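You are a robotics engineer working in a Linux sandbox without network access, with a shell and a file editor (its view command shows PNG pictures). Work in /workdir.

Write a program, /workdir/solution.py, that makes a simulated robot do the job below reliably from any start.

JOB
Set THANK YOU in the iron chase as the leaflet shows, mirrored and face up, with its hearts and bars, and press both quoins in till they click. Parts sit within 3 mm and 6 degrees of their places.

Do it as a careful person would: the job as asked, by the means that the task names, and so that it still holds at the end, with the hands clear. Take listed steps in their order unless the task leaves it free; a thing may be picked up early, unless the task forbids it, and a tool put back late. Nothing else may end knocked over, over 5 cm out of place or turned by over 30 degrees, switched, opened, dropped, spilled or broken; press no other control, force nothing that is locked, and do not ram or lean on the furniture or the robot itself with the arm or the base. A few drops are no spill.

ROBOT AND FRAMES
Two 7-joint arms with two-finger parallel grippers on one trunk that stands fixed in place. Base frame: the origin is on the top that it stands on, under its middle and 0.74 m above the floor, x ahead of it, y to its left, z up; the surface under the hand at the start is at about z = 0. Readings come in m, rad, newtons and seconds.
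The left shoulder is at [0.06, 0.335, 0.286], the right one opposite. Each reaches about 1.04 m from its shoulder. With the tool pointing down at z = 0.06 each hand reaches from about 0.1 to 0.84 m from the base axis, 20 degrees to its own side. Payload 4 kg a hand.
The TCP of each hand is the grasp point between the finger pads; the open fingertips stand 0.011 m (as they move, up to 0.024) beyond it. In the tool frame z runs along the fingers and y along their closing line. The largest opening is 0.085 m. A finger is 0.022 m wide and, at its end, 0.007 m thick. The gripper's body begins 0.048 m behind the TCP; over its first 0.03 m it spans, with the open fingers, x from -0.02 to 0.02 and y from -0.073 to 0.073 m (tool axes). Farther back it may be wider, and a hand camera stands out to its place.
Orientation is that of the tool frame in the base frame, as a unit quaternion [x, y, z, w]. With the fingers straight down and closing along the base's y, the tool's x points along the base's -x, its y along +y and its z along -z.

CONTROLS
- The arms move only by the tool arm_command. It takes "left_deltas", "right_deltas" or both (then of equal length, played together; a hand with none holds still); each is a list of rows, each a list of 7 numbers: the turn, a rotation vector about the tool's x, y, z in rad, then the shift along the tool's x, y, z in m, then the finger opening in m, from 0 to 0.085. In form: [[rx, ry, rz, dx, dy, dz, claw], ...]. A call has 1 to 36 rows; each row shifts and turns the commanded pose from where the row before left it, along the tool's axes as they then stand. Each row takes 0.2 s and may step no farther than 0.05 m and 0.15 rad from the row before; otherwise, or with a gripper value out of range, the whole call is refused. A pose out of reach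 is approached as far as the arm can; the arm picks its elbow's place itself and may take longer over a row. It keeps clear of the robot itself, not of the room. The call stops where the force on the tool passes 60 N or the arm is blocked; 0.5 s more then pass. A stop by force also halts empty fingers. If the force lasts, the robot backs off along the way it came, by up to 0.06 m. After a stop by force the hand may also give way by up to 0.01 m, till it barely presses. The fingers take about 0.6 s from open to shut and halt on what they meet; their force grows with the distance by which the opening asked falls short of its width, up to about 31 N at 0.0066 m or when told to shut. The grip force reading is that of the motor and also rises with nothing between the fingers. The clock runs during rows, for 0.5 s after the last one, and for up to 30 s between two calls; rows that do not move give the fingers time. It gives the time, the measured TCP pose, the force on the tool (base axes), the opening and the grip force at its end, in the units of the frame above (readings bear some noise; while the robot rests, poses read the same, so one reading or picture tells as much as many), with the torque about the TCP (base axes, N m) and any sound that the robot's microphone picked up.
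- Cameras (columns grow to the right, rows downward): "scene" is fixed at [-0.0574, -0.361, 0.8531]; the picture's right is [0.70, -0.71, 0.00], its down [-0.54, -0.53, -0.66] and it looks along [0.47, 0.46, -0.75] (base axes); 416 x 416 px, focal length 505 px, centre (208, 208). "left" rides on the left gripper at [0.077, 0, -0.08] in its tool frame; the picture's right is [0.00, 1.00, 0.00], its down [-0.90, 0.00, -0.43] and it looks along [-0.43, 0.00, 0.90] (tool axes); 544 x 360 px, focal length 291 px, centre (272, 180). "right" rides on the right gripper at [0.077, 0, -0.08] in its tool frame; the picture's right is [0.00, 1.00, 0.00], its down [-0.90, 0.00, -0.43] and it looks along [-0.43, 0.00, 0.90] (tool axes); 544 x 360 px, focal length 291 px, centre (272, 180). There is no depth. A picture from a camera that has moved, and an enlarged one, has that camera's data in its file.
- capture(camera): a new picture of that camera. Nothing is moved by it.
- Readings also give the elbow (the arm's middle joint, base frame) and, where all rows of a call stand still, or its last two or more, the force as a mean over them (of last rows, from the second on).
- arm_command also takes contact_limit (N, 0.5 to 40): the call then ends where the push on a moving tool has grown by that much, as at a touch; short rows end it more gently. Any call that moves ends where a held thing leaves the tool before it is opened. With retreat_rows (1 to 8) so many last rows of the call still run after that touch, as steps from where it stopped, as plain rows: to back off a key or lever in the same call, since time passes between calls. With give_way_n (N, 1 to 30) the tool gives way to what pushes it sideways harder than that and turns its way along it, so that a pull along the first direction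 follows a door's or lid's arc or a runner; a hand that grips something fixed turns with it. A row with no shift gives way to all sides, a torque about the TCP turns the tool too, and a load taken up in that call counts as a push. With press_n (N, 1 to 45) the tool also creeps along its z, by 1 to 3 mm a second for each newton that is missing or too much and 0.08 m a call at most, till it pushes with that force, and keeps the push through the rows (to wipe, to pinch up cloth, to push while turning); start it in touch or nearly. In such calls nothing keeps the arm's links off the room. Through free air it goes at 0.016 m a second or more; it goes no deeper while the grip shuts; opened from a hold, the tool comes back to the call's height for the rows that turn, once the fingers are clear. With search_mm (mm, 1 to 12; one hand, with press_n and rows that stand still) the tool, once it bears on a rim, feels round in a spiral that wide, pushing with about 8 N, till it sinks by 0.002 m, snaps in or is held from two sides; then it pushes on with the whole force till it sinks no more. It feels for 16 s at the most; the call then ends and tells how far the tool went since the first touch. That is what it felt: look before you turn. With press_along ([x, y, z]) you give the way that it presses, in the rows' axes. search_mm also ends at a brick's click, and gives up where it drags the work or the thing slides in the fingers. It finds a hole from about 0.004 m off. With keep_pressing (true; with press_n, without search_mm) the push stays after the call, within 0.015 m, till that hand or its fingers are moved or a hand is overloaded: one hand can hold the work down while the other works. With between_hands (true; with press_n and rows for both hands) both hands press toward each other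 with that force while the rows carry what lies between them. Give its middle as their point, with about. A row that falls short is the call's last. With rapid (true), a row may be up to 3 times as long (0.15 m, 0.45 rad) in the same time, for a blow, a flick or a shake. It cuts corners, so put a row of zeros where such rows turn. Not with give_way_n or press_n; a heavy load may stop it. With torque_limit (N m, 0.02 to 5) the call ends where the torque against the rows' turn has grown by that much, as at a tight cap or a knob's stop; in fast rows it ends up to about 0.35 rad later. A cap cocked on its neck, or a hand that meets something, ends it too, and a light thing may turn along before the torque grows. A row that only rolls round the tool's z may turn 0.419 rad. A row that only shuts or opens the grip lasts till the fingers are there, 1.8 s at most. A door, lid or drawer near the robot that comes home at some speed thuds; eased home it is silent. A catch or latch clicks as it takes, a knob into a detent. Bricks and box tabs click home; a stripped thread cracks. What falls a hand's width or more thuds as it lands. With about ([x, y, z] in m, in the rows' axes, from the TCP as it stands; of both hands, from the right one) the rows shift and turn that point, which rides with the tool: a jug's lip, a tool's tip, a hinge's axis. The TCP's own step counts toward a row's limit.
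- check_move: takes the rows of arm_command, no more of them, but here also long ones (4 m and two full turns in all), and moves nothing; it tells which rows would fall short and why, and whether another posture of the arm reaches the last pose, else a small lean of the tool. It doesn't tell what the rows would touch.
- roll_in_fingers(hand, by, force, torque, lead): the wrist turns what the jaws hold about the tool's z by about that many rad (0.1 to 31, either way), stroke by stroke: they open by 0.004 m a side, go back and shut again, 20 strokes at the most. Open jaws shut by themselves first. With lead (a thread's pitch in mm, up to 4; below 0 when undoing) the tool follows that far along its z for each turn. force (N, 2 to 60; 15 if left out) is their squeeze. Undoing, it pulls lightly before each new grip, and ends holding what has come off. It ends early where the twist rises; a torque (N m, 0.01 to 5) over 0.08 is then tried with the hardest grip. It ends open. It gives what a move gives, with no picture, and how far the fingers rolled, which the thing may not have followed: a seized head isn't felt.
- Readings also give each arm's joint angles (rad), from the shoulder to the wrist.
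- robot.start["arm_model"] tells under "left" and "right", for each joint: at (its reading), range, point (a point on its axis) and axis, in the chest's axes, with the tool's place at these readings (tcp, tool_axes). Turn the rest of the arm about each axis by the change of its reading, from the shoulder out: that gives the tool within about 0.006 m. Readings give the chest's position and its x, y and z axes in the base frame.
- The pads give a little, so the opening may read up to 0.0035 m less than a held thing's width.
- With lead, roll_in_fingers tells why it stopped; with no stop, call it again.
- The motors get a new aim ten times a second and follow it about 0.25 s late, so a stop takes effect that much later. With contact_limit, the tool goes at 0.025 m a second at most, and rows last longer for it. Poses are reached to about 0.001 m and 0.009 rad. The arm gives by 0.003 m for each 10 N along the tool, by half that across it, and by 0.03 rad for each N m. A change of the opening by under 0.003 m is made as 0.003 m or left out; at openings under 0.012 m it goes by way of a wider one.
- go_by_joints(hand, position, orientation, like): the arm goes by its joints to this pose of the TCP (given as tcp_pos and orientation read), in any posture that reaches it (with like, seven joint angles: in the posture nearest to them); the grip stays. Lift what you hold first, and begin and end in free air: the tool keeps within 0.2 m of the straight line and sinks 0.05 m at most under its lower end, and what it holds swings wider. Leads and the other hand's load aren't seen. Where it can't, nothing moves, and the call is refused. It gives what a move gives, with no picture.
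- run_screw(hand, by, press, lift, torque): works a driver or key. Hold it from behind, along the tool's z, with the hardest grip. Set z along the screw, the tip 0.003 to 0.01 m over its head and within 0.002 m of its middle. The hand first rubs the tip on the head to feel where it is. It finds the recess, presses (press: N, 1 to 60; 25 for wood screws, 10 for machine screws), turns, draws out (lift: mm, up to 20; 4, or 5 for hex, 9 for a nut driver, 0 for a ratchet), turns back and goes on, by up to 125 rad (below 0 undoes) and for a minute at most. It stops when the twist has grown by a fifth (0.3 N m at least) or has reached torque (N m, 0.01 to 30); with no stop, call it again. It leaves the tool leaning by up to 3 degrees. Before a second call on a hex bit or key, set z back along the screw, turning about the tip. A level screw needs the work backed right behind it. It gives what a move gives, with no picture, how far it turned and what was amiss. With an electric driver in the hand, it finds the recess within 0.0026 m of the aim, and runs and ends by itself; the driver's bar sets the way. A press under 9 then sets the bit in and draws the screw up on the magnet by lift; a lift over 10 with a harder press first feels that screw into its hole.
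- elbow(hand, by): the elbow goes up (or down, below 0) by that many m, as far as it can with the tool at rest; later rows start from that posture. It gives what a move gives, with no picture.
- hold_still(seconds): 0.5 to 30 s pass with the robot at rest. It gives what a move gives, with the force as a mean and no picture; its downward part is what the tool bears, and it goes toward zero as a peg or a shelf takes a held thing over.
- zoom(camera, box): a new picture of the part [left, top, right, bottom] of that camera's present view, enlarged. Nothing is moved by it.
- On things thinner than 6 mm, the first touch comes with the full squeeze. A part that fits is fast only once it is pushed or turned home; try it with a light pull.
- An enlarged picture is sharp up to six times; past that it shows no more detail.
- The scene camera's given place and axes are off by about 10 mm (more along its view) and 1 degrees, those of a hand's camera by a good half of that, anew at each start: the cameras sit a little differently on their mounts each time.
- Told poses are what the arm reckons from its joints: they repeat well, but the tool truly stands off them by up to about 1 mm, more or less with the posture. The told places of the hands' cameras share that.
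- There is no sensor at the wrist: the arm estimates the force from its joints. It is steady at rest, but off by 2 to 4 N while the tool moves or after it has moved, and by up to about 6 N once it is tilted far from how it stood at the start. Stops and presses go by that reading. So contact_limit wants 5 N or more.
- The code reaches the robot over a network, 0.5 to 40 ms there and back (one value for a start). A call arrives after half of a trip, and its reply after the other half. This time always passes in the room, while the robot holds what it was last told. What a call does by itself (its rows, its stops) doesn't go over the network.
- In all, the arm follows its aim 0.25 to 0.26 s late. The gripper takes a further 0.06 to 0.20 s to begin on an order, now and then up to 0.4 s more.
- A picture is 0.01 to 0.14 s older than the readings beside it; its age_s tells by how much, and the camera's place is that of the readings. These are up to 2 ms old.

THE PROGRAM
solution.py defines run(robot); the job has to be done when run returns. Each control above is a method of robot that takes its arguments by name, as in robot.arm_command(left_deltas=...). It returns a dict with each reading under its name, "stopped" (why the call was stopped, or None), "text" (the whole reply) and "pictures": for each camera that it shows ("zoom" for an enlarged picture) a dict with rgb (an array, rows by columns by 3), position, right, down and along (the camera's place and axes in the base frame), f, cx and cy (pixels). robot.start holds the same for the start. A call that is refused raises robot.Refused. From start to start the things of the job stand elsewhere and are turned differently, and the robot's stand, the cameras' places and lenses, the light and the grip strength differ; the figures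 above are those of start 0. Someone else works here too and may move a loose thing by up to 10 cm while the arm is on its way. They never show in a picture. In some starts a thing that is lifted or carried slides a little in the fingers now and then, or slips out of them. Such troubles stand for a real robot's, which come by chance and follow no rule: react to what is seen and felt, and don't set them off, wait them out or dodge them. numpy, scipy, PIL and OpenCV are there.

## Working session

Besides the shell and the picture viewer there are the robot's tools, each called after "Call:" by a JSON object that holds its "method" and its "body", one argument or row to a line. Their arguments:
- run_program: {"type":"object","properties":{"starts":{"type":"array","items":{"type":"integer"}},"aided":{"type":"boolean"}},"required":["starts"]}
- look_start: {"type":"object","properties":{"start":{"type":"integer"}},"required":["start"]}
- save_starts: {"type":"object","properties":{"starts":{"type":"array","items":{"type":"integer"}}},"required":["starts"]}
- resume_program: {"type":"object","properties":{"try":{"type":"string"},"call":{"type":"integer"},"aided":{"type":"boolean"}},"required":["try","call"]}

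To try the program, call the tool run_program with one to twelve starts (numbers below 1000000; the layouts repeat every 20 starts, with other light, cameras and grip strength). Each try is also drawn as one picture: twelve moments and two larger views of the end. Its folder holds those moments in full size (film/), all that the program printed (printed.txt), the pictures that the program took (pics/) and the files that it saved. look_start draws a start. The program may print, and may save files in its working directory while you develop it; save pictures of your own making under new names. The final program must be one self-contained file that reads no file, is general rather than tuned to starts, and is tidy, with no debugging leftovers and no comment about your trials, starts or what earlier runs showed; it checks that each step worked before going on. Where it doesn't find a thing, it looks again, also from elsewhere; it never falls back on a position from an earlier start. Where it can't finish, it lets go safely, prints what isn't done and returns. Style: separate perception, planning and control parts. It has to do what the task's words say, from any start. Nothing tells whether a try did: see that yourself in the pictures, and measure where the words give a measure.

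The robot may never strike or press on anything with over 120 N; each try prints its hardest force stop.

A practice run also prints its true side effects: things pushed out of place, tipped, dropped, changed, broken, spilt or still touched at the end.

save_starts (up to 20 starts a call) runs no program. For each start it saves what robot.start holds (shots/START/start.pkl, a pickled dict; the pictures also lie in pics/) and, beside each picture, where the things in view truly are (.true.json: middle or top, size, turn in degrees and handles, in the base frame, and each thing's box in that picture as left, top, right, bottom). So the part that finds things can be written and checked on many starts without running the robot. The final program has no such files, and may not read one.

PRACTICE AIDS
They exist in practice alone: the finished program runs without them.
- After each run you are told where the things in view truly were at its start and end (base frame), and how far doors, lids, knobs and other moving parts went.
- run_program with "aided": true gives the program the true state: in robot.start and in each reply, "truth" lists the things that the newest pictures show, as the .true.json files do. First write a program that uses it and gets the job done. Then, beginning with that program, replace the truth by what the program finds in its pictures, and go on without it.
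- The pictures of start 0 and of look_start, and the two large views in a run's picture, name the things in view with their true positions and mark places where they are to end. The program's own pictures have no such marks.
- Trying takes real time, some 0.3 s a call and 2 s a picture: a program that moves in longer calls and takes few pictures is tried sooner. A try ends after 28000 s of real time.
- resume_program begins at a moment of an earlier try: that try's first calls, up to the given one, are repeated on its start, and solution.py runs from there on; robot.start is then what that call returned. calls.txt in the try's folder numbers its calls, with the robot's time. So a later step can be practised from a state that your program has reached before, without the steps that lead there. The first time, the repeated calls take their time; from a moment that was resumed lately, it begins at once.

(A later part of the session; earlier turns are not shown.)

```bash
cd /workdir; cat src/d_find.py
```

```text
# ================================================================ perception: the parts

SURE = 0.62                                     # a part counts as seen from here on
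PATCH = 37                                      # side of a block's template, in mm
BEVEL = 0.25 * MM                               # by which worn edges make a part look smaller
BLOCK_YAWS = np.radians(np.arange(0, 360, 7.5))


def looks_like(material, colours):
    """How well each colour suits the material, from 0 to 1."""
    mean = colours.mean(-1) + 15
    yellow, red = colours @ YELLOW / mean, colours @ RED / mean
    margin = {"type": np.minimum(yellow - 0.14, yellow - 0.7 * red),
              "wood": np.minimum(red - 0.1, red - 0.9 * yellow),
              "brass": np.minimum(yellow - 0.1, yellow - 1.5 * red),
              "steel": np.minimum(0.16 - np.maximum(np.abs(yellow), np.abs(red)), (mean - 40) / 200)}[material]
    return np.clip(margin / 0.08, 0, 1)


@lru_cache
def block_templates():
    """For each block and yaw: the bare wood on its top, with zero mean and unit length, and the pixels that count."""
    labels, templates, masks = list(product(BLOCKS.values(), BLOCK_YAWS)), [], []

    def painted(outlines, yaw):
        canvas = np.zeros((4 * PATCH, 4 * PATCH), np.float32)
        corners = [np.round((o @ spin(yaw)[:2, :2].T / MM * 4 + 2 * PATCH - 0.5) * 8).astype(np.int32) for o in outlines]
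        return cv2.resize(cv2.fillPoly(canvas, corners, 1.0, shift=3), (PATCH, PATCH), interpolation=cv2.INTER_AREA)

    for kind, yaw in labels:
        wood = cv2.GaussianBlur(painted([rectangle(*kind.size[:2]), *kind.face], yaw), (0, 0), 0.9).ravel()
        mask = painted([rectangle(*kind.size[:2] + 4 * MM)], yaw).ravel() > 0.5
        templates.append(unit((wood - wood[mask].mean()) * mask))
        masks.append(mask)
    return labels, np.array(templates, np.float32), np.array(masks, np.float32)


def read_block(yellow, row, column, play=7):
    """The block that best explains a plan (1 mm cells) near that cell: its match, kind, yaw and offset (m)."""
    labels, templates, masks = block_templates()
    reach = PATCH // 2 + play
    patch = cv2.getRectSubPix(yellow, (2 * reach + 1,) * 2, (float(column), float(row)))
    windows = np.lib.stride_tricks.sliding_window_view(patch, (PATCH, PATCH)).reshape(-1, PATCH ** 2)
    spread = windows ** 2 @ masks.T - (windows @ masks.T) ** 2 / masks.sum(1)
    matches = windows @ templates.T / np.sqrt(np.maximum(spread, 1.0))
    window, label = np.unravel_index(matches.argmax(), matches.shape)
    return (matches.max(), *labels[label], (np.array(divmod(window, 2 * play + 1))[::-1] - play) * MM)


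def plan_of(view, height, cell, screens):
    """A square plan of what the view shows at that height: its frame, its colours and where it is valid."""
    middle = view.ground(view.size * [0.5, 0.4], height)
    half = min(1.25 * view.size[0] / 2 * view.pixel_size(middle), 0.4)
    frame = level(*middle)
    colours, valid = view.plan(frame, (half, half), cell)
    for screen in screens:
        steps = np.linspace(-half, half, 100)
        grid = np.dstack([*np.meshgrid(steps, steps), np.zeros((100, 100))])
        valid &= cv2.resize(screen.hides(view.pose.p, frame.out(grid)).astype(np.uint8), valid.shape) == 0
    return frame, colours, valid


def sight_blocks(view, screens, floor=TRAY_FLOOR / 2):
    """Guesses at upright blocks in one view, each with its score."""
    height = floor + BLOCKS["K"].size[2] + RELIEF / 2
    frame, colours, valid = plan_of(view, height, MM, screens)
    yellow = np.ascontiguousarray(colours @ YELLOW)
    wood = looks_like("type", colours) * valid
    spread = np.minimum(*(ndimage.minimum_filter1d(box_means(wood, (24 * MM, 9 * MM)[::order], MM), 13, axis)
                          for order, axis in ((1, 0), (-1, 1))))
    for row, column in peaks(cv2.GaussianBlur(spread, (0, 0), 4), 0.12, 15)[:40]:
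        match, kind, yaw, offset = read_block(yellow, row, column)
        if match > 0.6:
            top = frame.out(np.r_[(np.array([column, row]) - len(valid) // 2) * MM + offset, 0])
            yield match, Part(kind, level(*top[:2], height - (kind.size[2] + RELIEF) / 2, yaw))


def sight_boxes(view, kinds, screens, floor=TRAY_FLOOR / 2, cell=1.5 * MM):
    """Guesses at plain boxes of these kinds in one view, each with its score."""
    height = floor + np.mean([kind.size[2] for kind in kinds])
    frame, colours, valid = plan_of(view, height, cell, screens)
    logs, middle = np.log(colours + 15), len(valid) // 2
    suits = {m: (looks_like(m, colours) * valid).astype(np.float32) for m in {kind.material for kind in kinds}}
    best = {kind: np.zeros((2, *valid.shape), np.float32) for kind in kinds}
    for degrees in range(0, 90, 5):
        def turned(image, by=degrees):
            return cv2.warpAffine(image, cv2.getRotationMatrix2D((middle, middle), by, 1), valid.shape)
        flat, seen = turned(logs), turned(valid.astype(np.float32)) > 0.99
        slopes = [np.sqrt(cv2.transform(cv2.Sobel(cv2.blur(flat, size), -1, *way, scale=1 / 8) ** 2, np.ones((1, 3)) / 3))
                  for way, size in (((1, 0), (1, 3)), ((0, 1), (3, 1)))]
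        edges = [np.clip((slopes[k] - slopes[1 - k]) / 0.05, 0, 1) * seen for k in (0, 1)]
        for kind, order in product(kinds, (1, -1)):
            size = kind.size[:2][::order]
            score = box_means(turned(suits[kind.material]), size * 0.7, cell)
            score *= 1 - box_means(np.maximum(*edges), np.maximum(size - 9 * MM, 0), cell)
            for axis in (0, 1):
                sides = box_means(edges[axis], size * (1 - AXES[axis, :2]) * 0.85, cell)
                offset = size * AXES[axis, :2] / 2
                score *= np.sqrt(np.abs(at_offset(sides, offset, cell) * at_offset(sides, -offset, cell)))
            score = turned(score, -degrees)
            better = score > best[kind][0]
            best[kind][0][better], best[kind][1][better] = score[better], degrees + 45 * (1 - order)
    for kind, (scores, degrees) in best.items():
        for row, column in peaks(scores, 0.12, 13)[:4]:
            top = frame.out(np.r_[(np.array([column, row]) - middle) * cell, 0])
            pose = level(*top[:2], height - kind.size[2] / 2, np.radians(degrees[row, column]))
            yield scores[row, column], Part(kind, pose)


class Letter(Prism):
    """A block's raised letter, as far as it stands out against the bare wood round it."""
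    CELL, MARGIN = 0.1 * MM, 0.5 * MM

    def __init__(self, kind):
        super().__init__(kind.face, kind.size[2] / 2 + RELIEF, YELLOW, dark_down_to=kind.size[2] / 2)
        self.half = kind.size / 2
        corners = [np.round((outline + self.half[:2]) / self.CELL).astype(np.int32) for outline in kind.face]
        self.ink = cv2.fillPoly(np.zeros(np.round(kind.size[1::-1] / self.CELL).astype(int), np.uint8), corners, 1)

    def hides(self, eye, points):
        hidden = np.zeros(len(points), bool)
        for height in np.linspace(self.half[2], self.top, 5):
            share = (height - points[:, 2:]) / (eye[2] - points[:, 2:])
            cells = (points + share * (eye - points) + self.half)[:, 1::-1] / self.CELL
            hidden |= (ndimage.map_coordinates(self.ink, cells.T, order=0) > 0) & (share[:, 0] > -1e-6)
        return hidden

    def seen_from(self, eye):
        points, seen = super().seen_from(eye)
        behind = eye + (points - eye) * (self.half[2] - eye[2]) / (points[:, 2:] - eye[2]) + self.MARGIN * self.outward
        on_wood = np.all(np.abs(behind[:, :2]) < self.half[:2], axis=1)
        return points, seen & on_wood & ~self.hides(eye, behind)


class Body(Edges):
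    """The edges of a part's body. With a tone, only those of its silhouette count; without, all that the eye sees."""

    def __init__(self, kind, tone, letter=None):
        hull = ConvexHull(kind.corners * (1 - BEVEL / kind.size))
        normals = hull.equations[:, :3]
        edges = [(*hull.points[np.delete(face, k)], normals[[i, j]]) for i, face in enumerate(hull.simplices)
                 for k, j in enumerate(hull.neighbors[i]) if i < j and normals[i] @ normals[j] < 0.99]
        super().__init__([(a, b, unit(pair.sum(0))) for a, b, pair in edges], tone)
        self.faces, self.letter = np.array([edges[side][2] for side in self.sides]), letter

    def seen_from(self, eye):
        facing = np.sum(np.einsum("ij,ikj->ik", eye - self.points, self.faces) > 0, axis=1)
        seen = facing > 0 if self.tone is None else facing == 1
        if self.letter:
            seen &= ~self.letter.hides(eye, self.points - Letter.MARGIN * self.outward * [1, 1, 0])
        return self.points, seen


@lru_cache
def body_of(kind):
    return Body(kind, {"type": -YELLOW, "wood": -RED}.get(kind.material), Letter(kind) if kind.face else None)


@lru_cache
def prisms_of(kind):
    """The edges by which an upright part is known: wood by its outline and its letter, metal by its shining top."""
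    body = body_of(kind)
    if body.tone is None:
        return [Prism([rectangle(*kind.size[:2])], kind.size[2] / 2, -BRIGHT)]
    return [body, body.letter] if kind.face else [body]


def top_colours(view, part, across=(-0.3, 0.3)):
    """Colours along lines on the part's top that run its long way, at these shares of its width."""
    order = 1 if part.kind.size[0] > part.kind.size[1] else -1
    points = [[(*(run, off)[::order], 0.5) for run in np.linspace(-0.28, 0.28, 9)] for off in across]
    return view.colours_at(view.project(part.pose.out(np.array(points) * part.kind.size)))


def shows_slot(view, part):
    shades = top_colours(view, part, np.arange(-8, 9) / 40).mean((1, 2))
    return shades[5:-5].min() < 0.85 * shades[[0, -1]].min()


def fills(view, part):
    """How well a bar's colour fills it from end to end, and stops there."""
    along, half = part.pose.R[:, 0], part.kind.size[0] / 2
    toward = unit(np.cross(np.cross(along, view.pose.p - part.pose.p), along))
    across = np.cross(along, toward)
    runs = np.array([-half + 5 * MM, -half / 3, half / 3, half - 5 * MM, -half - 5 * MM, half + 5 * MM])
    offsets = np.array([[5 * toward + side * across for side in (-3, 0, 3)]] * 4 + [np.outer((-7, 0, 7), toward)] * 2)
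    pixels = view.project(part.pose.p + runs[:, None, None] * along + offsets * MM)
    suits = looks_like(part.kind.material, view.colours_at(pixels, 1.0))
    return np.r_[suits[:4].mean(1), 1 - suits[4:].min(1)][view.shows(pixels).all(1)].min(initial=1.0)


def proof(part, traces):
    """How surely the traces of one view show this part at its pose, from 0 to 1."""
    view, outline = traces[0].view, support(traces[:1], part.pose)
    if part.kind.face:
        return min(support(traces[1:], part.pose), 0.3 + outline)
    if part.kind.material == "wood":
        return (outline + fills(view, part)) / 2
    sides = sorted(support(traces, part.pose, side) for side in set(traces[0].prism.sides[traces[0].seen])) or [0.5]
    edges = np.mean(sides) * shows_slot(view, part) if part.kind.slotted else np.mean(sides[:2]) + 0.05
    return min(edges, looks_like(part.kind.material, top_colours(view, part)).mean() + 0.3)


def fit_part(part, views, reaches, ways=SHIFT_AND_YAW, screens=()):
    """The part moved in those ways till it fits the views, and with the sureness that they give it."""
    prisms = prisms_of(part.kind)
    pose, traces = fit_edges(views, prisms, part.pose, reaches, ways, screens)
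    proofs = [proof(part.at(pose), traces[k:k + len(prisms)]) for k in range(0, len(traces), len(prisms))]
    return Part(part.kind, pose, float(np.mean(proofs)))


def fit_body(part, views, reaches, ways=ALL_WAYS, screens=()):
    """The same for a part that may lie any way up."""
    pose, traces = fit_edges(views, [body_of(part.kind)], part.pose, reaches, ways, screens)
    return Part(part.kind, pose, support(traces, pose) + 0.15)


def surest(parts):
    return max(parts, key=lambda part: part.sure)


def overlap(a, b):
    return min(a.box.distance(b.pose.p), b.box.distance(a.pose.p)) < 2 * MM


def guess_parts(view, screens):
    """Guesses at the upright parts in a wide view, the likeliest first."""
    guesses = (*sight_blocks(view, screens), *sight_boxes(view, FURNITURE, screens))
    return [part for _, part in sorted(guesses, key=lambda guess: -guess[0]) if view.share_of(part.box.corners) > 0.7]


def slid_to(part, view, foot):
    """The part moved along the line of sight to its top, till it rests at that height."""
    ray = part.pose.p + UP * (part.pose.p[2] - part.foot) - view.pose.p
    return part.at(part.pose.shifted(ray * (foot - part.foot) / ray[2]))


def examine(guess, view):
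    """What a close view shows where the guess lies. A block's letter is read anew."""
    options = [guess]
    if guess.kind.face:
        frame = level(*guess.pose.out(UP * (guess.kind.size[2] + RELIEF) / 2))
        _, kind, yaw, offset = read_block(view.plan(frame, (0.03, 0.03), MM)[0] @ YELLOW, 30, 30)
        options += [Part(kind, level(*guess.pose.p + np.r_[offset, 0], yaw + flip)) for flip in (0, np.pi)]
    rough = surest(fit_part(option, [view], (4, 2.5, 1.5)) for option in options)
    if rough.sure < SURE:
        along = guess.pose.R[:, np.argmax(guess.kind.size)]
        rough = surest(fit_part(guess.at(guess.pose.shifted(along * s * MM)), [view], (4, 2.5, 1.5)) for s in (-7, 0, 7))
    part = fit_part(rough, [view], (2.5, 1.5, 0.8), WITH_HEIGHT)
    return slid_to(part, view, guess.foot) if abs(part.foot - guess.foot) < 0.04 * view.pose.p[2] else rough


def locate(guess, views, floors):
    """The same from two close views, which give the height too."""
    if not guess.upright:
        return surest(fit_body(guess.at(guess.pose.shifted(UP * rise * MM)), views, (3, 1.5, 0.8), WITH_HEIGHT)
                      for rise in (0, -4, 4))
    starts = [examine(slid_to(guess, views[-1], foot), views[-1]) for foot in {*floors, max(guess.foot, *floors)}]
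    fits = [fit_part(start, views, (3, 1.5, 0.8), ways) for start in starts for ways in (SHIFT_AND_YAW, WITH_HEIGHT)]
    part = max(fits, key=lambda fit: fit.sure - 0.015 * fit.pose.apart(guess.pose) / MM)
    floor = min(floors, key=lambda height: abs(height - part.foot))
    part = slid_to(part, views[-1], floor) if abs(floor - part.foot) < 2.5 * MM else part
    last = fit_part(part, views[-1:], (1.5, 0.8))
    return replace(last, sure=max(last.sure, part.sure))


def guess_fallen(kind, view, screens):
    """Guesses at a part of this kind that lies on any face, on the table or on other parts; the likeliest first."""
    guesses = []
    for floor in (TRAY_FLOOR / 2, FLOOR + BLOCKS["K"].size[2]):
        for axes in (np.roll(AXES, k, axis=0) for k in range(3)):
            sighted = sight_boxes(view, [replace(kind, size=axes @ kind.size)], screens, floor)
            guesses += [(score, Part(kind, guess.pose.turned(axes))) for score, guess in sighted if score > 0.2]
        if kind.face:
            guesses += [(score, guess) for score, guess in sight_blocks(view, screens, floor) if guess.kind is kind]
    return [slid_to(guess, view, 0.0) for _, guess in sorted(guesses, key=lambda guess: -guess[0])]


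def marked(part, views):
    """How well the views that look onto the part's top show its letter or slot there; 0.3 where nothing tells."""
    views = [view for view in views if unit(part.pose.into(view.pose.p))[2] > 0.3]
    if views and part.kind.face:
        pose, traces = fit_edges(views, [body_of(part.kind).letter], part.pose, (1.2, 0.8), ALL_WAYS[:3])
        return support(traces, pose)
    return np.mean([shows_slot(view, part) for view in views]) if views and part.kind.slotted else 0.3


def see_fallen(guess, eye, views, screens):
    """How the part lies that was guessed at from the eye's place, by views from all round it."""
    kind, pose = guess.kind, guess.pose
    tilts = [AXES] + [turn(axis * angle) for axis in pose.R.T if abs(axis[2]) < 0.5 for angle in (-0.45, 0.45)]
    alike = {frozenset(map(tuple, kind.corners @ way.T)): way for way in CUBE_TURNS
             if np.abs(np.abs(way) @ kind.size - kind.size).max() < 5 * MM}
    starts = [guess.at(Pose(pose.p + unit(eye - pose.p) * rise * MM, tilt @ pose.R @ way))
              for rise, tilt, way in product(range(2, 35, 8), tilts, alike.values())]
    rough = sorted((fit_body(start, views, (6, 4, 2.5)) for start in starts), key=lambda part: -part.sure)
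    body = surest(fit_body(part, views, (2.5, 1.5, 1), screens=screens) for part in rough[:8])
    options = [fit_body(body.at(body.pose.turned(way)), views, (4, 2.5, 1.5, 1), screens=screens) for way in CUBE_TURNS]
    return max(options, key=lambda part: part.sure + marked(part, views) + 0.01 * part.pose.R[2, 2]).levelled()


def see_held(part, view):
    """The part between the fingers. One view can't tell a slide from a sink, so its word counts half."""
    x, y, _ = view.tool.R.T
    seen = fit_part(part, [view], (3, 1.5, 0.8), np.array([[*x, 0, 0, 0], [*y, 0, 0, 0]]))
    pose = part.pose.shifted((seen.pose.p - part.pose.p) / 2) if seen.sure > SURE else part.pose
    return Part(part.kind, pose.shifted(y * ((view.tool.p - pose.p) @ y)), seen.sure)


def see_in_chase(parts, view, chase):
    """The parts that are expected there as a view shows them, measured against the chase in that same view."""
    seen, traces = fit_edges([view], [CHASE_FRAME], chase, (2.5, 1.5, 0.8), screens=[part.box for part in parts])
    shift = (seen if support(traces, seen) > 0.6 else chase) @ chase.inverse()
    parts = [part.at(shift @ part.pose) for part in parts]
    offsets = sorted(product((0, 4, 8, 12, 16, 20, -4), (0, -4, -8, -12, 4)), key=np.linalg.norm)
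    for k, part in sorted(enumerate(parts), key=lambda item: not item[1].kind.face):
        screens = [other.box.grown((0.5 if part.kind.face else 1.5) * MM) for other in parts[:k] + parts[k + 1:]]
        parts[k] = replace(part, sure=0.0)
        for offset in offsets:
            if parts[k].sure < 0.7:
                guess = part.at(part.pose.shifted(chase.R[:, :2] @ offset * MM))
                if part.kind is LONG_BAR:
                    guess = fit_part(guess, [view], (6, 4), np.r_[chase.R[:, 0], 0, 0, 0][None], screens)
                other = fit_part(guess, [view], (2.5, 1.5, 0.8), screens=screens)
                parts[k] = other if other.sure > parts[k].sure + 0.15 else parts[k]
    return [part.at(shift.inverse() @ part.pose) for part in parts]


def is_bare(views, spot, radius, screens):
    """Whether the nearest view that shows all the ground round the spot shows no edge on it."""
    corners = spot.out(np.c_[rectangle(2 * radius, 2 * radius), np.zeros(4)])
    for view in sorted(views, key=lambda view: length(view.pose.p - spot.p)):
        if view.share_of(corners) == 1 and not any(screen.hides(view.pose.p, corners).any() for screen in screens):
            colours, valid = view.plan(spot, (radius, radius), 2 * MM)
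            flat = cv2.blur(np.log(colours + 15), (2, 2))
            return valid.all() and np.hypot(*np.gradient(flat, axis=(0, 1))).max() < 0.05
    return False
```

```bash
cd /workdir; cat src/f_control.py; cat dev.py ex8.py; cat ed.py lg.sh ld.py
```

```text
# ================================================================ control

MOST_ROWS = 36
SWIFT, CARRYING, CAREFUL, FEELING = 0.04, 0.025, 0.012, 0.003       # m a row


class Trouble(Exception):
    """A step did not go as planned."""


class Arm:
    """One arm: it follows lists of poses, grips, and takes pictures."""

    def __init__(self, robot, side):
        self.robot, self.side, self.camera = robot, side, Camera()
        self.limb = Limb(side, np.r_[robot.start["arm_model"][side]["point"][0][:2], robot.start["chest position"][2]])
        self.datum = level(0, 0, 0)         # takes the arm's own reckoning to the frame that both arms share
        self.opening, self.clicks = OPEN, 0
        self.held = None                    # the part in the fingers, with its pose in the tool's axes
        self.note(robot.start)
        self.first_view = self.view_of(robot.start["pictures"][side])

    def note(self, reply):
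        axes = Rotation.from_quat(reply[self.side + "_orientation"]).as_matrix()
        self.reckoned = Pose(np.array(reply[self.side + "_tcp_pos"]), axes)
        self.width = reply[self.side + "_gripper_width"]
        self.joints = reply[self.side + "_joint angles"]
        self.stopped = reply.get("stopped")
        self.clicks += any(sound in str(reply.get("heard")) for sound in ("snap", "click"))

    @property
    def pose(self):
        return self.datum @ self.reckoned

    @property
    def load(self):
        """The held part where it is now."""
        return self.held.at(self.pose @ self.held.pose)

    @property
    def solid(self):
        return Solid.of(hand_boxes(round(self.width, 3)) + ([self.held.box] if self.held else []))

    @property
    def gripping(self):
        """Whether something keeps the fingers from closing as far as they were told."""
        return self.width > self.opening + 4 * MM

    @property
    def wound_up(self):
        """Whether the elbow has strayed so far from upright that the arm would soon meet its joints' ends."""
        return self.joints[1] < 0.05 or abs(self.joints[2]) > 1.4

    def rows(self, poses, aim=None):
        return [np.round([*rotvec_of(a.R.T @ b.R), *a.into(b.p), self.opening], 7).tolist()
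                for a, b in zip([aim or self.pose] + poses, poses)]

    def run(self, poses, aim=None, **options):
        """Sends the rows for these poses, and one that lets the arm settle."""
        rows = self.rows(poses + poses[-1:], aim)
        for first in range(0, len(rows), MOST_ROWS):
            self.note(self.robot.arm_command(**{self.side + "_deltas": rows[first:first + MOST_ROWS]}, **options))
            if self.stopped:
                break

    def can_follow(self, *paths):
        """Whether the robot itself finds these lists of poses in reach, one after the other."""
        poses = [pose for path in paths for pose in path[::-(len(path) // 15 + 1)][::-1]]
        try:
            return "every row is in reach" in self.robot.check_move(**{self.side + "_deltas": self.rows(poses)})["text"]
        except self.robot.Refused:
            return False

    def follow(self, poses):
        self.run(poses)
        if self.stopped or length(self.pose.p - poses[-1].p) > 8 * MM or self.pose.angle_to(poses[-1]) > 0.05:
            raise Trouble(self.stopped or f"the {self.side} arm fell short")

    def move(self, goal, stride=CAREFUL):
        self.follow(glide(self.pose, goal, stride))

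    def feel(self, goal, limit, slack=2.5 * MM, stride=FEELING):
        """Goes toward the goal till the tool meets something. Gives how far from the goal it stays.

        The force reading wanders, so a stop more than the slack short counts only if a second go gets no farther.
        """
        short = np.inf
        while True:
            self.run(glide(self.pose, goal, stride), contact_limit=limit)
            before, short = short, length(self.pose.p - goal.p)
            if not self.stopped and short > 1.5 * MM:
                self.run([self.pose], goal)     # a touch too soft to stop the call: the arm still aims at the goal
            if short < slack or before - short < 2 * MM:
                return short

    def unwind(self, goal):
        """Goes to the goal by the joints, and arrives with the elbow upright."""
        own = self.datum.inverse() @ goal
        try:
            self.note(self.robot.go_by_joints(hand=self.side, position=own.p.tolist(), like=self.limb.posture(goal)[2],
                                              orientation=Rotation.from_matrix(own.R).as_quat().tolist()))
        except self.robot.Refused:
            self.move(goal, SWIFT)

    def set_fingers(self, opening):
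        if opening != self.opening:
            self.opening = opening
            self.run([self.pose])

    def view_of(self, picture):
        return View(picture, self.camera, self.pose, self.width, self.datum)

    def look(self):
        return self.view_of(self.robot.capture(camera=self.side)["pictures"][self.side])

    def look_at(self, box, margin):
        """An enlarged picture of the box and that much round it."""
        size = self.first_view.size
        lens = self.pose @ self.first_view.tool.inverse() @ self.first_view.pose
        pixels = np.clip(self.first_view.project(box.grown(margin).corners, lens), 0, size)
        span = size * np.clip(np.max(np.ptp(pixels, axis=0) / size), 1 / 6, 1)
        corner = np.clip((pixels.min(0) + pixels.max(0) - span) / 2, 0, size - span)
        reply = self.robot.zoom(camera=self.side, box=[*corner.tolist(), *(corner + span).tolist()])
        return self.view_of(reply["pictures"]["zoom"])


# ---------------- development logging (not part of the final program)
import pickle as _pk, time as _tm, traceback as _tb
np.set_printoptions(precision=1,suppress=True,linewidth=200)
_NAMES={'heart block':BLOCKS['heart'],'long bar':LONG_BAR,'side bar':SIDE_BAR,'long brass quoin':BRASS_QUOIN,'short steel quoin':STEEL_QUOIN}
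_NAMES.update({f'letter {k.lower()} block':v for k,v in BLOCKS.items()})
class _D: n=0;t=0;truth=[];log=[];job=None;depth=0
class _Robot:
    def __init__(s,r): s.r=r;s.start=r.start;s.Refused=r.Refused
    def __getattr__(s,k):
        def f(**a):
            r=getattr(s.r,k)(**a);_D.n+=1;_D.t=r.get('time',_D.t)
            if 'left_contact_force' in r: _D.force=lambda side,r=r:np.array(r[side+'_contact_force'])
            if k in('capture','zoom'): _D.truth=r.get('truth') or [];_D.pic=getattr(_D,'pic',-1)+1
            if r.get('stopped') and 'changed by as much' not in r['stopped']: _p('STOP',r['stopped'][:90])
            if k=='arm_command' and not r.get('stopped') and ('short' in r['text'] or 'reach' in r['text']): _p('SHORT',r['text'][:160].replace('\n',' '))
            if r.get('heard'): _p('HEARD',r['heard'])
            if k=='check_move' and 'every row is' not in r['text']: _p('CHECK',r['text'][r['text'].find('('):][:70])
            return r
        return f
def _p(*a): print(f'[{_D.n} {_D.t:.0f}s]',*a)
def _pose(p): return (p.p,p.R)
def _ser(x):
    if isinstance(x,Part): return ('Part',x.kind.name,_pose(x.pose),x.sure)
    if isinstance(x,Pose): return ('Pose',_pose(x))
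    if isinstance(x,View): return ('View',getattr(x,'pic',None),_pose(x.told),_pose(x.camera.mount),x.camera.white,_pose(x.tool),x.opening,x.f,x.centre,getattr(x,'truth',[]))
    if isinstance(x,Box): return ('Box',_pose(x.pose),x.size)
    if isinstance(x,Kind): return ('Kind',x.name)
    if isinstance(x,(list,tuple)): return [_ser(a) for a in x]
    if isinstance(x,Camera): return None
    return x
def _err(part,truth=None):
    T=[t for t in (truth or _D.truth) if t['name'] in _NAMES]
    if not T: return ''
    t=min(T,key=lambda t:length(np.array(t['centre'])-part.pose.p));k=_NAMES[t['name']]
    e=(part.box.pose.p-t['centre'])*1e3
    if length(e)>20: return 'NOTHING THERE'
    dy=np.degrees(wrap(part.pose.yaw-np.radians(t['yaw']+(90 if k is SIDE_BAR else 0)),np.pi if k.symmetric else 2*np.pi))
    return ('' if k is part.kind else 'TRULY '+k.name+' ')+f"err {e} {dy:.1f} tilt {t['tilt']}"
def _d(part): return f'{part.kind.name} {part.sure:.2f} {(part.pose.p*1e3).round()}' if part else 'None'
def _hook(name,after=None):
    old=globals()[name]
    def f(*a,**k):
        _D.depth+=1
        try: r=old(*a,**k)
        finally: _D.depth-=1
        if not _D.depth:
            _D.log.append((name,_D.n,_ser(a),_ser(r)))
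            if after: after(a,r)
        return r
    globals()[name]=f
def _method(cls,name,after):
    old=getattr(cls,name)
    def f(s,*a,**k):
        r=old(s,*a,**k);after(s,a,r);return r
    setattr(cls,name,f)
def _tag(s,a,v): v.pic=getattr(_D,'pic','000_'+s.side);v.truth=_D.truth
_method(Arm,'view_of',_tag)
_hook('guess_parts');_hook('examine')
_hook('locate',lambda a,r:_p('  locate',_d(r),_err(r)))
_hook('see_held',lambda a,r:_p('  held',f'{r.sure:.2f}','moved',(r.pose.p-a[0].pose.p)@a[1].tool.R*1e3,f'{np.degrees(r.pose.angle_to(a[0].pose)):.1f}',_err(r)))
_hook('see_in_chase',lambda a,r:_p('  chase',len(r),r[-1].kind.name,'least %.2f'%min(p.sure for p in r),'worst %.1f'%max(min(length((p.pose.p-(a[2]@s.pose).p)[:2]) for s in FORME if s.kind is p.kind)*1e3 for p in r),_err(r[-1])))
_hook('calibrate',lambda a,r:_p('calibrate',len(a[1]),r and (r.p*1e3,round(np.degrees(r.yaw),2)),a[0].mount.p*1e3))
for _n in ('see_fallen','guess_fallen'):
    if _n in globals(): _hook(_n,lambda a,r,n=_n:_p('  '+n,[(_d(p),round(np.degrees(p.pose.tilt)),_err(p)) for p in (r[:3] if isinstance(r,list) else [r]) if p]))
def _inv(s,a,r):
    _p('stock',len(s.scene.parts),'; '.join(f'{p.kind.name} {p.sure:.2f}'+('' if p.sure>0.8 else f' {(p.pose.p*1e3).round()}') for p in sorted(s.scene.parts,key=lambda p:p.kind.name)))
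_method(Job,'prepare',_inv)
_method(Job,'choose_transfer',lambda s,a,r:_p('  plan',r.pick.limb.side,'final' if r.final else f'STAGE {r.target.p*1e3}',f'c{r.cost:.1f} lean {np.degrees(length(lean_and_yaw(r.pick.tool)[0])):.0f}','q',np.array(s.arm.joints)))
_method(Job,'lock',lambda s,a,r:_p('LOCK',a[0].kind.name,a[0] in s.scene.locked))
_method(Job,'push_home',lambda s,a,r:_p('    push',a[0].kind.name))
_method(Job,'search',lambda s,a,r:_p('searched',a[0].name,_d(r)))
_method(Job,'take',lambda s,a,r:_p('    took',a[0].kind.name,'%.1f'%((s.arm.width-a[1].width)*1e3)))
_method(Arm,'feel',lambda s,a,r:_p(f'    feel {r*1e3:.1f}',(s.pose.p-a[0].p)*1e3,'F',_D.force(s.side)))
_method(Arm,'unwind',lambda s,a,r:_p('unwind',s.side))
_run=run
def run(robot):
    t0=_tm.process_time()
    try: _run(_Robot(robot))
    except Exception: print(_tb.format_exc()[-1500:])
    _pk.dump(_D.log,open('log.pkl','wb'));_p('END cpu %.0f'%(_tm.process_time()-t0))
    print(' '*2600+'.')

_carry=Job.carry_over;_dropped=Counter()
def _drop(job,target):
    arm=job.arm;kind=arm.held.kind;sc=job.scene
    if not hasattr(_D,'rng'): _D.rng=np.random.default_rng(int(sc.chase.p[0]*1e6))
    rng=_D.rng;key=len(sc.filled)
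    _dropped[key]+=1
    if _dropped[key]>1 or (kind.face and rng.random()<0.55): return _carry(job,target)
    arm.move(arm.pose.shifted(UP*(CARRY_HEIGHT-arm.load.foot)))
    for _ in range(60):
        share=min(rng.uniform(0.1,1.2),1);place=arm.load.pose.p*(1-share)+target.p*share
        a=rng.uniform(0,6.3);axis=np.array([np.cos(a),np.sin(a),0])
        R=(target if share>.5 else arm.load.pose).R
        if not kind.face: axis=R[:,np.argmax(kind.size)]*rng.choice([-1,1])
        goal=arm.held.at(Pose(place,turn(axis*rng.uniform(.6,.95)*(share<1))@R)).resting_at(0.042).pose
        tool=job.tool_for(goal)
        path=arm.limb.slack(tool)>0.05 and arm.limb.room(tool,arm.solid,sc.obstacles())>.003 and job.route_to(tool)
        if path and arm.can_follow(path): break
    else: return _carry(job,target)
    arm.follow(path);arm.set_fingers(min(arm.width+0.03,OPEN));_p('DROP',kind.name,(place*1e3).round(),round(share,2))
    raise Trouble('dropped')
Job.carry_over=_drop
def sub(p,*pairs):
    p=p if '/' in p or p.endswith('.py') else __import__('glob').glob(f'/workdir/src/{p}_*.py')[0]
    s=open(p).read()
    for a,b in zip(pairs[::2],pairs[1::2]):
        if isinstance(a,tuple):
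            i=s.index(a[0]);j=s.index(a[1],i) if a[1] else len(s);s=s[:i]+b+s[j:];continue
        assert s.count(a)==1,(p,a,s.count(a))
        s=s.replace(a,b)
    open(p,'w').write(s)
#!/bin/bash
# lg.sh run-folder: the log without the routine lines
for r in "$@"; do echo "== $r"; grep -v -e '    feel' -e '^ *\.*$' -e unwind runs/$r/printed.txt | cut -c1-${W:-200}; done
from data import *
from PIL import Image
KINDS={k.name:k for k in [*BLOCKS.values(),*FURNITURE]}
@lru_cache
def picfiles(run): return sorted((f for f in glob.glob(run+'/pics/*.png') if '/000_' not in f),key=lambda f:int(os.path.basename(f).split('_')[0]))
def picfile(run,pic): return f'{run}/pics/{pic}.png' if isinstance(pic,str) else picfiles(run)[pic]
def de(x,run):
    if isinstance(x,list): return [de(a,run) for a in x]
    if isinstance(x,tuple) and x and isinstance(x[0],str):
        if x[0]=='Part': return Part(KINDS[x[1]],Pose(*x[2]),x[3])
        if x[0]=='Pose': return Pose(*x[1])
        if x[0]=='Box': return Box(Pose(*x[1]),x[2])
        if x[0]=='Kind': return KINDS[x[1]]
        if x[0]=='View':
            _,pic,told,mount,white,tool,op,f,c,truth=x
            cam=Camera();cam.mount=Pose(*mount);cam.white=white;R=told[1]
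            v=View(dict(rgb=np.array(Image.open(picfile(run,pic)).convert('RGB')),right=R[:,0],down=R[:,1],along=R[:,2],position=told[0],f=f,cx=c[0],cy=c[1]),cam,Pose(*tool),op)
            v.truth=truth;v.pic=pic;return v
    return x
def log(run,name):
    run=run if run.startswith('runs') else 'runs/'+run
    for n,k,a,r in pickle.load(open(run+'/log.pkl','rb')):
        if n==name: yield k,de(a,run),de(r,run)
def truth_of(part,view):
    T=[t for t in view.truth if t['name'] in NAMES]
    return min(T,key=lambda t:length(np.array(t['centre'])-part.pose.p)) if T else None
def overlay(v,part,im=None,col=(0,0,255),z=1):
    for pr in prisms_of(part.kind) if part.upright else [body_of(part.kind)]: P,m=pr.seen_from(part.pose.into(v.pose.p));im=draw(v,part.pose.out(P[m]),im,col,z)
    return im

def err(part,view):
    t=truth_of(part,view)
    if not t: return np.full(4,99.)
    k=NAMES[t['name']]
    return np.r_[(part.box.pose.p-t['centre'])*1e3,np.degrees(wrap(part.pose.yaw-np.radians(t['yaw']+(90 if k is SIDE_BAR else 0)),np.pi if k.symmetric else 2*np.pi))]
```

```bash
cd /workdir; cat src/c_vision.py
```

```text
# ================================================================ perception: pictures and edges

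BRIGHT, YELLOW, RED = np.array([[0.5, 0.5, 0], [0, 1, -1], [1, -1, 0]], np.float32)     # weights of R, G and B
SHIFT_AND_YAW, WITH_HEIGHT, ALL_WAYS = np.eye(6)[[0, 1, 5]], np.eye(6)[[0, 1, 2, 5]], np.eye(6)


class Camera:
    """What has been learnt about a hand's camera: how it truly sits, and its colour cast."""

    def __init__(self):
        self.mount = level(0, 0, 0)
        self.white = np.ones(3, np.float32)


class View:
    """One picture with the geometry to go between its pixels and the base frame."""

    def __init__(self, picture, camera, tool, opening, datum=level(0, 0, 0)):
        u, _, vt = np.linalg.svd(np.array([picture["right"], picture["down"], picture["along"]]).T)
        self.told = datum @ Pose(np.array(picture["position"], float), u @ vt)
        self.camera, self.tool, self.opening, self.raw = camera, tool, opening, picture["rgb"]
        self.f, self.centre = picture["f"], np.array([picture["cx"], picture["cy"]])
        self.size, self.copies = np.array(self.raw.shape[1::-1]), {}

    @property
    def pose(self):
        return self.told @ self.camera.mount

    def blurred(self, sigma):
        sigma = max(round(sigma * 2) / 2, 0.6)
        if sigma not in self.copies:
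            self.copies[sigma] = cv2.GaussianBlur(self.raw.astype(np.float32), (0, 0), sigma)
        return self.copies[sigma]

    @cached_property
    def clear(self):
        """The pixels that the hand's own fingers leave free."""
        mask = np.ones(self.raw.shape[:2], np.uint8)
        for box in finger_boxes(self.opening) + linkage_boxes(self.opening):
            hull = cv2.convexHull(self.project(self.tool.out(box.corners)).astype(np.int32))
            cv2.fillConvexPoly(mask, hull, 0)
        return mask > 0

    def project(self, points, pose=None):
        local = (pose or self.pose).into(points)
        return local[..., :2] / np.maximum(local[..., 2:], MM) * self.f + self.centre

    def pixel_size(self, points):
        return np.maximum(self.pose.into(points)[..., 2], MM) / self.f

    def shows(self, pixels, margin=2):
        within = np.all((pixels > margin) & (pixels < self.size - margin), axis=-1)
        at = np.clip(pixels, 0, self.size - 1).astype(int)
        return within & self.clear[at[..., 1], at[..., 0]]

    def share_of(self, points):
        return float(self.shows(self.project(points)).mean())

    def colours_at(self, pixels, sigma=0.0):
        """White-balanced colours at a two-dimensional array of pixel positions."""
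        at = np.clip(pixels - 0.5, -1e4, 1e4).astype(np.float32)
        colours = cv2.remap(self.blurred(sigma), at[..., 0], at[..., 1], cv2.INTER_CUBIC, None, cv2.BORDER_REPLICATE)
        return np.maximum(colours, 0) / self.camera.white

    def plan(self, frame, half, cell):
        """The picture laid flat on the frame's x-y plane (x along columns, y along rows), and where it is valid."""
        nx, ny = (int(round(h / cell)) for h in half)
        grid = np.zeros((2 * ny + 1, 2 * nx + 1, 3))
        grid[..., 0], grid[..., 1] = np.meshgrid(np.arange(-nx, nx + 1), np.arange(-ny, ny + 1))
        pixels = self.project(frame.out(grid * cell))
        return self.colours_at(pixels, 0.4 * cell / self.pixel_size(frame.p)), self.shows(pixels)

    def ground(self, pixel, height):
        """The point at that height which the pixel shows."""
        ray = self.pose.R @ np.r_[(pixel - self.centre) / self.f, 1]
        return self.pose.p + ray * (height - self.pose.p[2]) / min(ray[2], -0.2)


def neutral_colour(views):
    """The colour that the grey table takes in these views, scaled to a mean of one."""
    pixels = np.vstack([v.raw[::4, ::4][v.clear[::4, ::4]] for v in views]) + 1.0
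    pixels = pixels[pixels.mean(1) > np.percentile(pixels.mean(1), 20)]
    return np.median(pixels / pixels.mean(1, keepdims=True), axis=0).astype(np.float32)


def box_means(image, size, cell):
    """For every pixel, the image's mean over a box of this size (m) round it."""
    return cv2.blur(image, tuple(2 * int(s / cell / 2) + 1 for s in size))


def at_offset(image, offset, cell):
    """For every pixel, the image's value this far (m) from it."""
    return np.roll(image, [-int(round(o / cell)) for o in offset], axis=(1, 0))


def peaks(scores, least, spacing):
    """The (row, column) of the local maxima over that score, the highest first."""
    found = np.argwhere((scores == ndimage.maximum_filter(scores, spacing)) & (scores > least))
    return found[np.argsort(-scores[tuple(found.T)])]


class Edges:
    """Points on a thing's edges, each with its edge's number and direction and the way out across it.

    The tone is the colour that grows across an edge on the way out; without one, any change counts.
    """

    def __init__(self, segments, tone, spacing=1.5 * MM):
        rows = [(start + (end - start) * share, unit(end - start), outward, side)
                for side, (start, end, outward) in enumerate(segments)
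                for share in np.linspace(0, 1, max(int(length(end - start) / spacing), 2) + 1)[1:-1]]
        self.points, self.along, self.outward, self.sides = map(np.array, zip(*rows))
        self.tone = tone

    def seen_from(self, eye):
        """Where the points lie for an eye at this place (in the thing's axes), and which of them it sees."""
        return self.points, np.ones(len(self.points), bool)


class Prism(Edges):
    """Upright walls on closed outlines, whose inside lies to their left.

    A dark prism shows only as a silhouette, so its foot is seen where a wall faces the eye.
    """

    def __init__(self, outlines, top, tone, dark_down_to=None, spacing=1.5 * MM):
        rims = [np.c_[outline, np.full(len(outline), top)] for outline in outlines]
        super().__init__([(a, b, np.cross(unit(b - a), UP)) for rim in rims for a, b in zip(rim, np.roll(rim, -1, axis=0))],
                         tone, spacing)
        self.top, self.depth = top, 0.0 if dark_down_to is None else top - dark_down_to

    def seen_from(self, eye):
        facing = np.sum((eye - self.points) * self.outward, axis=1) > 0
        return self.points - np.outer(facing, UP * self.depth), np.full(len(facing), eye[2] > self.top)


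@dataclass
class Trace:
    """A prism's points and the edges found for them in one view."""
    view: View
    prism: Prism
    points: np.ndarray
    pixels: np.ndarray
    normals: np.ndarray
    pixel_size: np.ndarray
    seen: np.ndarray
    weights: np.ndarray

    def errors(self, pose, eye=None):
        """How far the points lie off their edges, in mm."""
        off = self.view.project(pose.out(self.points), eye) - self.pixels
        return np.sum(off * self.normals, axis=1) * self.pixel_size / MM

    def hits(self, pose):
        return self.weights * np.exp(-(self.errors(pose) / (0.45 + 0.4 * self.pixel_size / MM)) ** 2)


def trace_edges(view, prism, pose, reach, screens=()):
    """Seeks each of the prism's edges in the view, within reach (m) of where the pose puts it."""
    points, seen = prism.seen_from(pose.into(view.pose.p))
    placed = pose.out(points)
    pixels, pixel_size = view.project(placed), view.pixel_size(placed)
    normals = unit(view.project(placed + MM * prism.along @ pose.R.T) - pixels)[:, ::-1] * [1, -1]
    normals *= np.sign(np.sum((view.project(placed + MM * prism.outward @ pose.R.T) - pixels) * normals, 1))[:, None]
    grain = max(0.3 * MM / np.median(pixel_size), 1.0)
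    span = float(np.clip(reach / np.median(pixel_size), 2 * grain, 60))
    steps, stride = np.linspace(-span, span, 2 * int(1.5 * span / grain) + 3, retstep=True)
    colours = view.colours_at(pixels[:, None] + normals[:, None] * steps[:, None], 0.6 * grain)
    slope = np.gradient(colours, stride / grain, axis=1) / (colours.mean((1, 2), keepdims=True) + 30)
    slope = np.sqrt(np.mean(slope ** 2, axis=2)) if prism.tone is None else slope @ prism.tone
    best = np.clip(np.argmax(slope * np.exp(-0.7 * (steps / span) ** 2), axis=1), 1, len(steps) - 2)
    before, peak, after = (slope[np.arange(len(best)), best + k] for k in (-1, 0, 1))
    nudge = (before - after) / np.minimum(2 * (before - 2 * peak + after), -1e-9)
    seen = seen & view.shows(pixels, 1 + span)
    for screen in screens:
        seen &= ~screen.hides(view.pose.p, placed)
    offset = steps[best] + stride * np.clip(nudge, -1.5, 1.5)
    weights = np.clip(peak / 0.03, 0, 1) * (np.abs(nudge) < 1.5) * seen
    return Trace(view, prism, points, pixels + normals * offset[:, None], normals, pixel_size, seen, weights)


def nudged(pose, change):
    """The pose shifted by change[:3] (mm) and turned by change[3:] (0.02 rad), both in the base's axes."""
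    return Pose(pose.p + MM * change[:3], turn(0.02 * change[3:]) @ pose.R)


def fit_edges(views, prisms, pose, reaches, ways=SHIFT_AND_YAW, screens=()):
    """Moves the pose, in the given ways, till the prisms' edges lie on those of the views. Gives it and the traces."""
    for reach in reaches:
        traces = [trace_edges(view, prism, pose, reach * MM, screens) for view in views for prism in prisms]
        weights = np.concatenate([t.weights / (0.5 + t.pixel_size / MM) for t in traces]) ** 2
        errors, *others = (np.concatenate([t.errors(moved) for t in traces])
                           for moved in [pose] + [nudged(pose, way) for way in ways])
        slopes, change = (np.array(others) - errors).T, np.zeros(len(ways))
        for _ in range(6):
            trusted = slopes.T * weights / (1 + ((errors + slopes @ change) / (0.3 * reach)) ** 2)
            change = np.linalg.solve(trusted @ slopes + 0.02 * np.eye(len(ways)), -trusted @ errors)
        pose = nudged(pose, change @ ways)
    return pose, traces


def support(traces, pose, side=None):
    """The share of the points in view (all, or those of one side) that lie on a clear edge; a half if none is."""
    hits = np.concatenate([t.hits(pose)[t.seen & ((t.prism.sides == side) | (side is None))] for t in traces])
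    return float((hits.sum() + 0.5) / (len(hits) + 1))


# ================================================================ perception: the chase, the cameras, the leaflet

CHASE_FRAME = Prism((rectangle(*(CHASE_INSIDE + 2 * WALL)), rectangle(*CHASE_INSIDE)[::-1]), WALL_HEIGHT, BRIGHT,
                    dark_down_to=0.0, spacing=6 * MM)
LEAFLET_SHEET = Prism((rectangle(*LEAFLET),), 0.0, -BRIGHT, spacing=25 * MM)
FACING_ROBOT = -np.pi / 2


def chase_scores(view, frame, half, cell):
    """For each place in the frame's plane: how much darker a chase's walls are there than what borders them."""
    colours, valid = view.plan(frame, half, cell)
    flat = np.log(colours.mean(2) + 8)
    scores = np.zeros_like(flat)
    for axis in (0, 1):
        order = slice(None, None, 1 - 2 * axis)
        means = box_means(flat, (7 * MM, 25 * MM)[order], cell)
        for side, run in product((-1, 1), np.array([-0.38, 0.0, 0.38]) * CHASE_INSIDE[1 - axis]):
            wall, inner, outer = (at_offset(means, (side * (CHASE_INSIDE[axis] / 2 + off), run)[order], cell)
                                  for off in (WALL / 2, -9 * MM, WALL + 8 * MM))
            contrast = np.minimum(inner, outer + 0.2) - wall
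            seen = at_offset(valid, (side * (CHASE_INSIDE[axis] / 2 + WALL), run)[order], cell)
            scores += np.sign(contrast) * np.sqrt(np.abs(contrast)) * seen
    return scores


def match_chase(view, around, half, yaws, cell=2 * MM):
    """The best place for the chase in one view, within half (m) of a pose."""
    best, found = -np.inf, around
    for yaw in yaws:
        frame = level(*around.p[:2], FLOOR + WALL_HEIGHT, around.yaw + yaw)
        rim = int(0.1 / cell)
        scores = cv2.GaussianBlur(chase_scores(view, frame, (half + 0.1, half + 0.1), cell), (0, 0), 1.5)
        scores = scores[rim:-rim, rim:-rim]
        row, column = np.unravel_index(scores.argmax(), scores.shape)
        if scores.max() > best:
            place = frame.out(np.r_[(np.array([column, row]) - len(scores) // 2) * cell, 0])
            best, found = scores.max(), level(*place[:2], FLOOR, frame.yaw)
    return found


def find_chase(view):
    """The chase as this one view shows it, or None."""
    ahead = level(*view.ground(view.centre, FLOOR), FACING_ROBOT)
    rough = match_chase(view, ahead, 0.3, np.radians(np.arange(-48, 49, 6)), 3 * MM)
    pose, traces = fit_edges([view], [CHASE_FRAME], rough, (7, 5, 3, 1.5, 1), WITH_HEIGHT)
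    found = support(traces, pose) * traces[0].seen.mean() > 0.6 and abs(pose.p[2] - FLOOR) < 0.025
    return pose.at_height(FLOOR) if found else None


def calibrate(camera, views, chase):
    """Finds the camera's mount and the chase together, from views of it from several sides. Gives the chase."""
    traces = []
    for view in views:
        rough = match_chase(view, chase, 0.03, [0.0])
        pose, (trace,) = fit_edges([view], [CHASE_FRAME], rough, (6, 4, 2.5, 1.5), WITH_HEIGHT)
        if support([trace], pose) > 0.5 and trace.seen.mean() > 0.6:
            traces.append(trace)
    if len(traces) < 4:
        return None
    for reach in (1.5, 0.8, 0.8):
        def moved(change):
            mount = camera.mount @ Pose(MM * change[:3], turn(0.005 * change[3:6]))
            return mount, nudged(chase, change[6:] @ SHIFT_AND_YAW)

        def errors(change):
            mount, pose = moved(change)
            return np.concatenate([t.errors(pose, t.view.told @ mount) * t.weights for t in traces])
        camera.mount, chase = moved(least_squares(errors, np.zeros(9), loss="soft_l1", f_scale=0.3).x)
        traces = [trace_edges(view, CHASE_FRAME, chase, reach * MM) for view in views]
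    return chase if support(traces, chase) > 0.6 else None


def leaflet_at(foot):
    """The pose of the leaflet's sheet when the middle of its lower edge lies there."""
    return foot.turned(turn([LEAFLET_SLOPE, 0, 0])) @ level(0, LEAFLET[1] / 2, 0)


def find_leaflet(views, chase):
    """The pose of the leaflet's sheet, which stands somewhere behind the chase; or None."""
    places = chase.at_height(0).out([(x, y, 0) for x in np.arange(-0.3, 0.3, 0.012) for y in np.arange(0.05, 0.4, 0.01)])
    best, rough = -np.inf, None
    for yaw in chase.yaw + np.radians(np.arange(-20, 21, 4)):
        sheet, scores = leaflet_at(level(0, 0, 0, yaw)), np.zeros(len(places))
        for view in views:
            inner, outer = (view.project(places[:, None] + sheet.out(LEAFLET_SHEET.points + off * LEAFLET_SHEET.outward))
                            for off in (-0.008, 0.014))
            contrast = np.log((view.colours_at(inner).mean(2) + 8) / (view.colours_at(outer).mean(2) + 8))
            scores += np.sum(np.clip(contrast, -0.3, 0.3) * view.shows(inner) * view.shows(outer), axis=1)
        if scores.max() > best:
            best, rough = scores.max(), sheet.shifted(places[scores.argmax()])
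    pose, traces = fit_edges(views, [LEAFLET_SHEET], rough, (15, 10, 6, 4))
    return pose if sum(t.hits(pose).sum() for t in traces) > 15 else None
```

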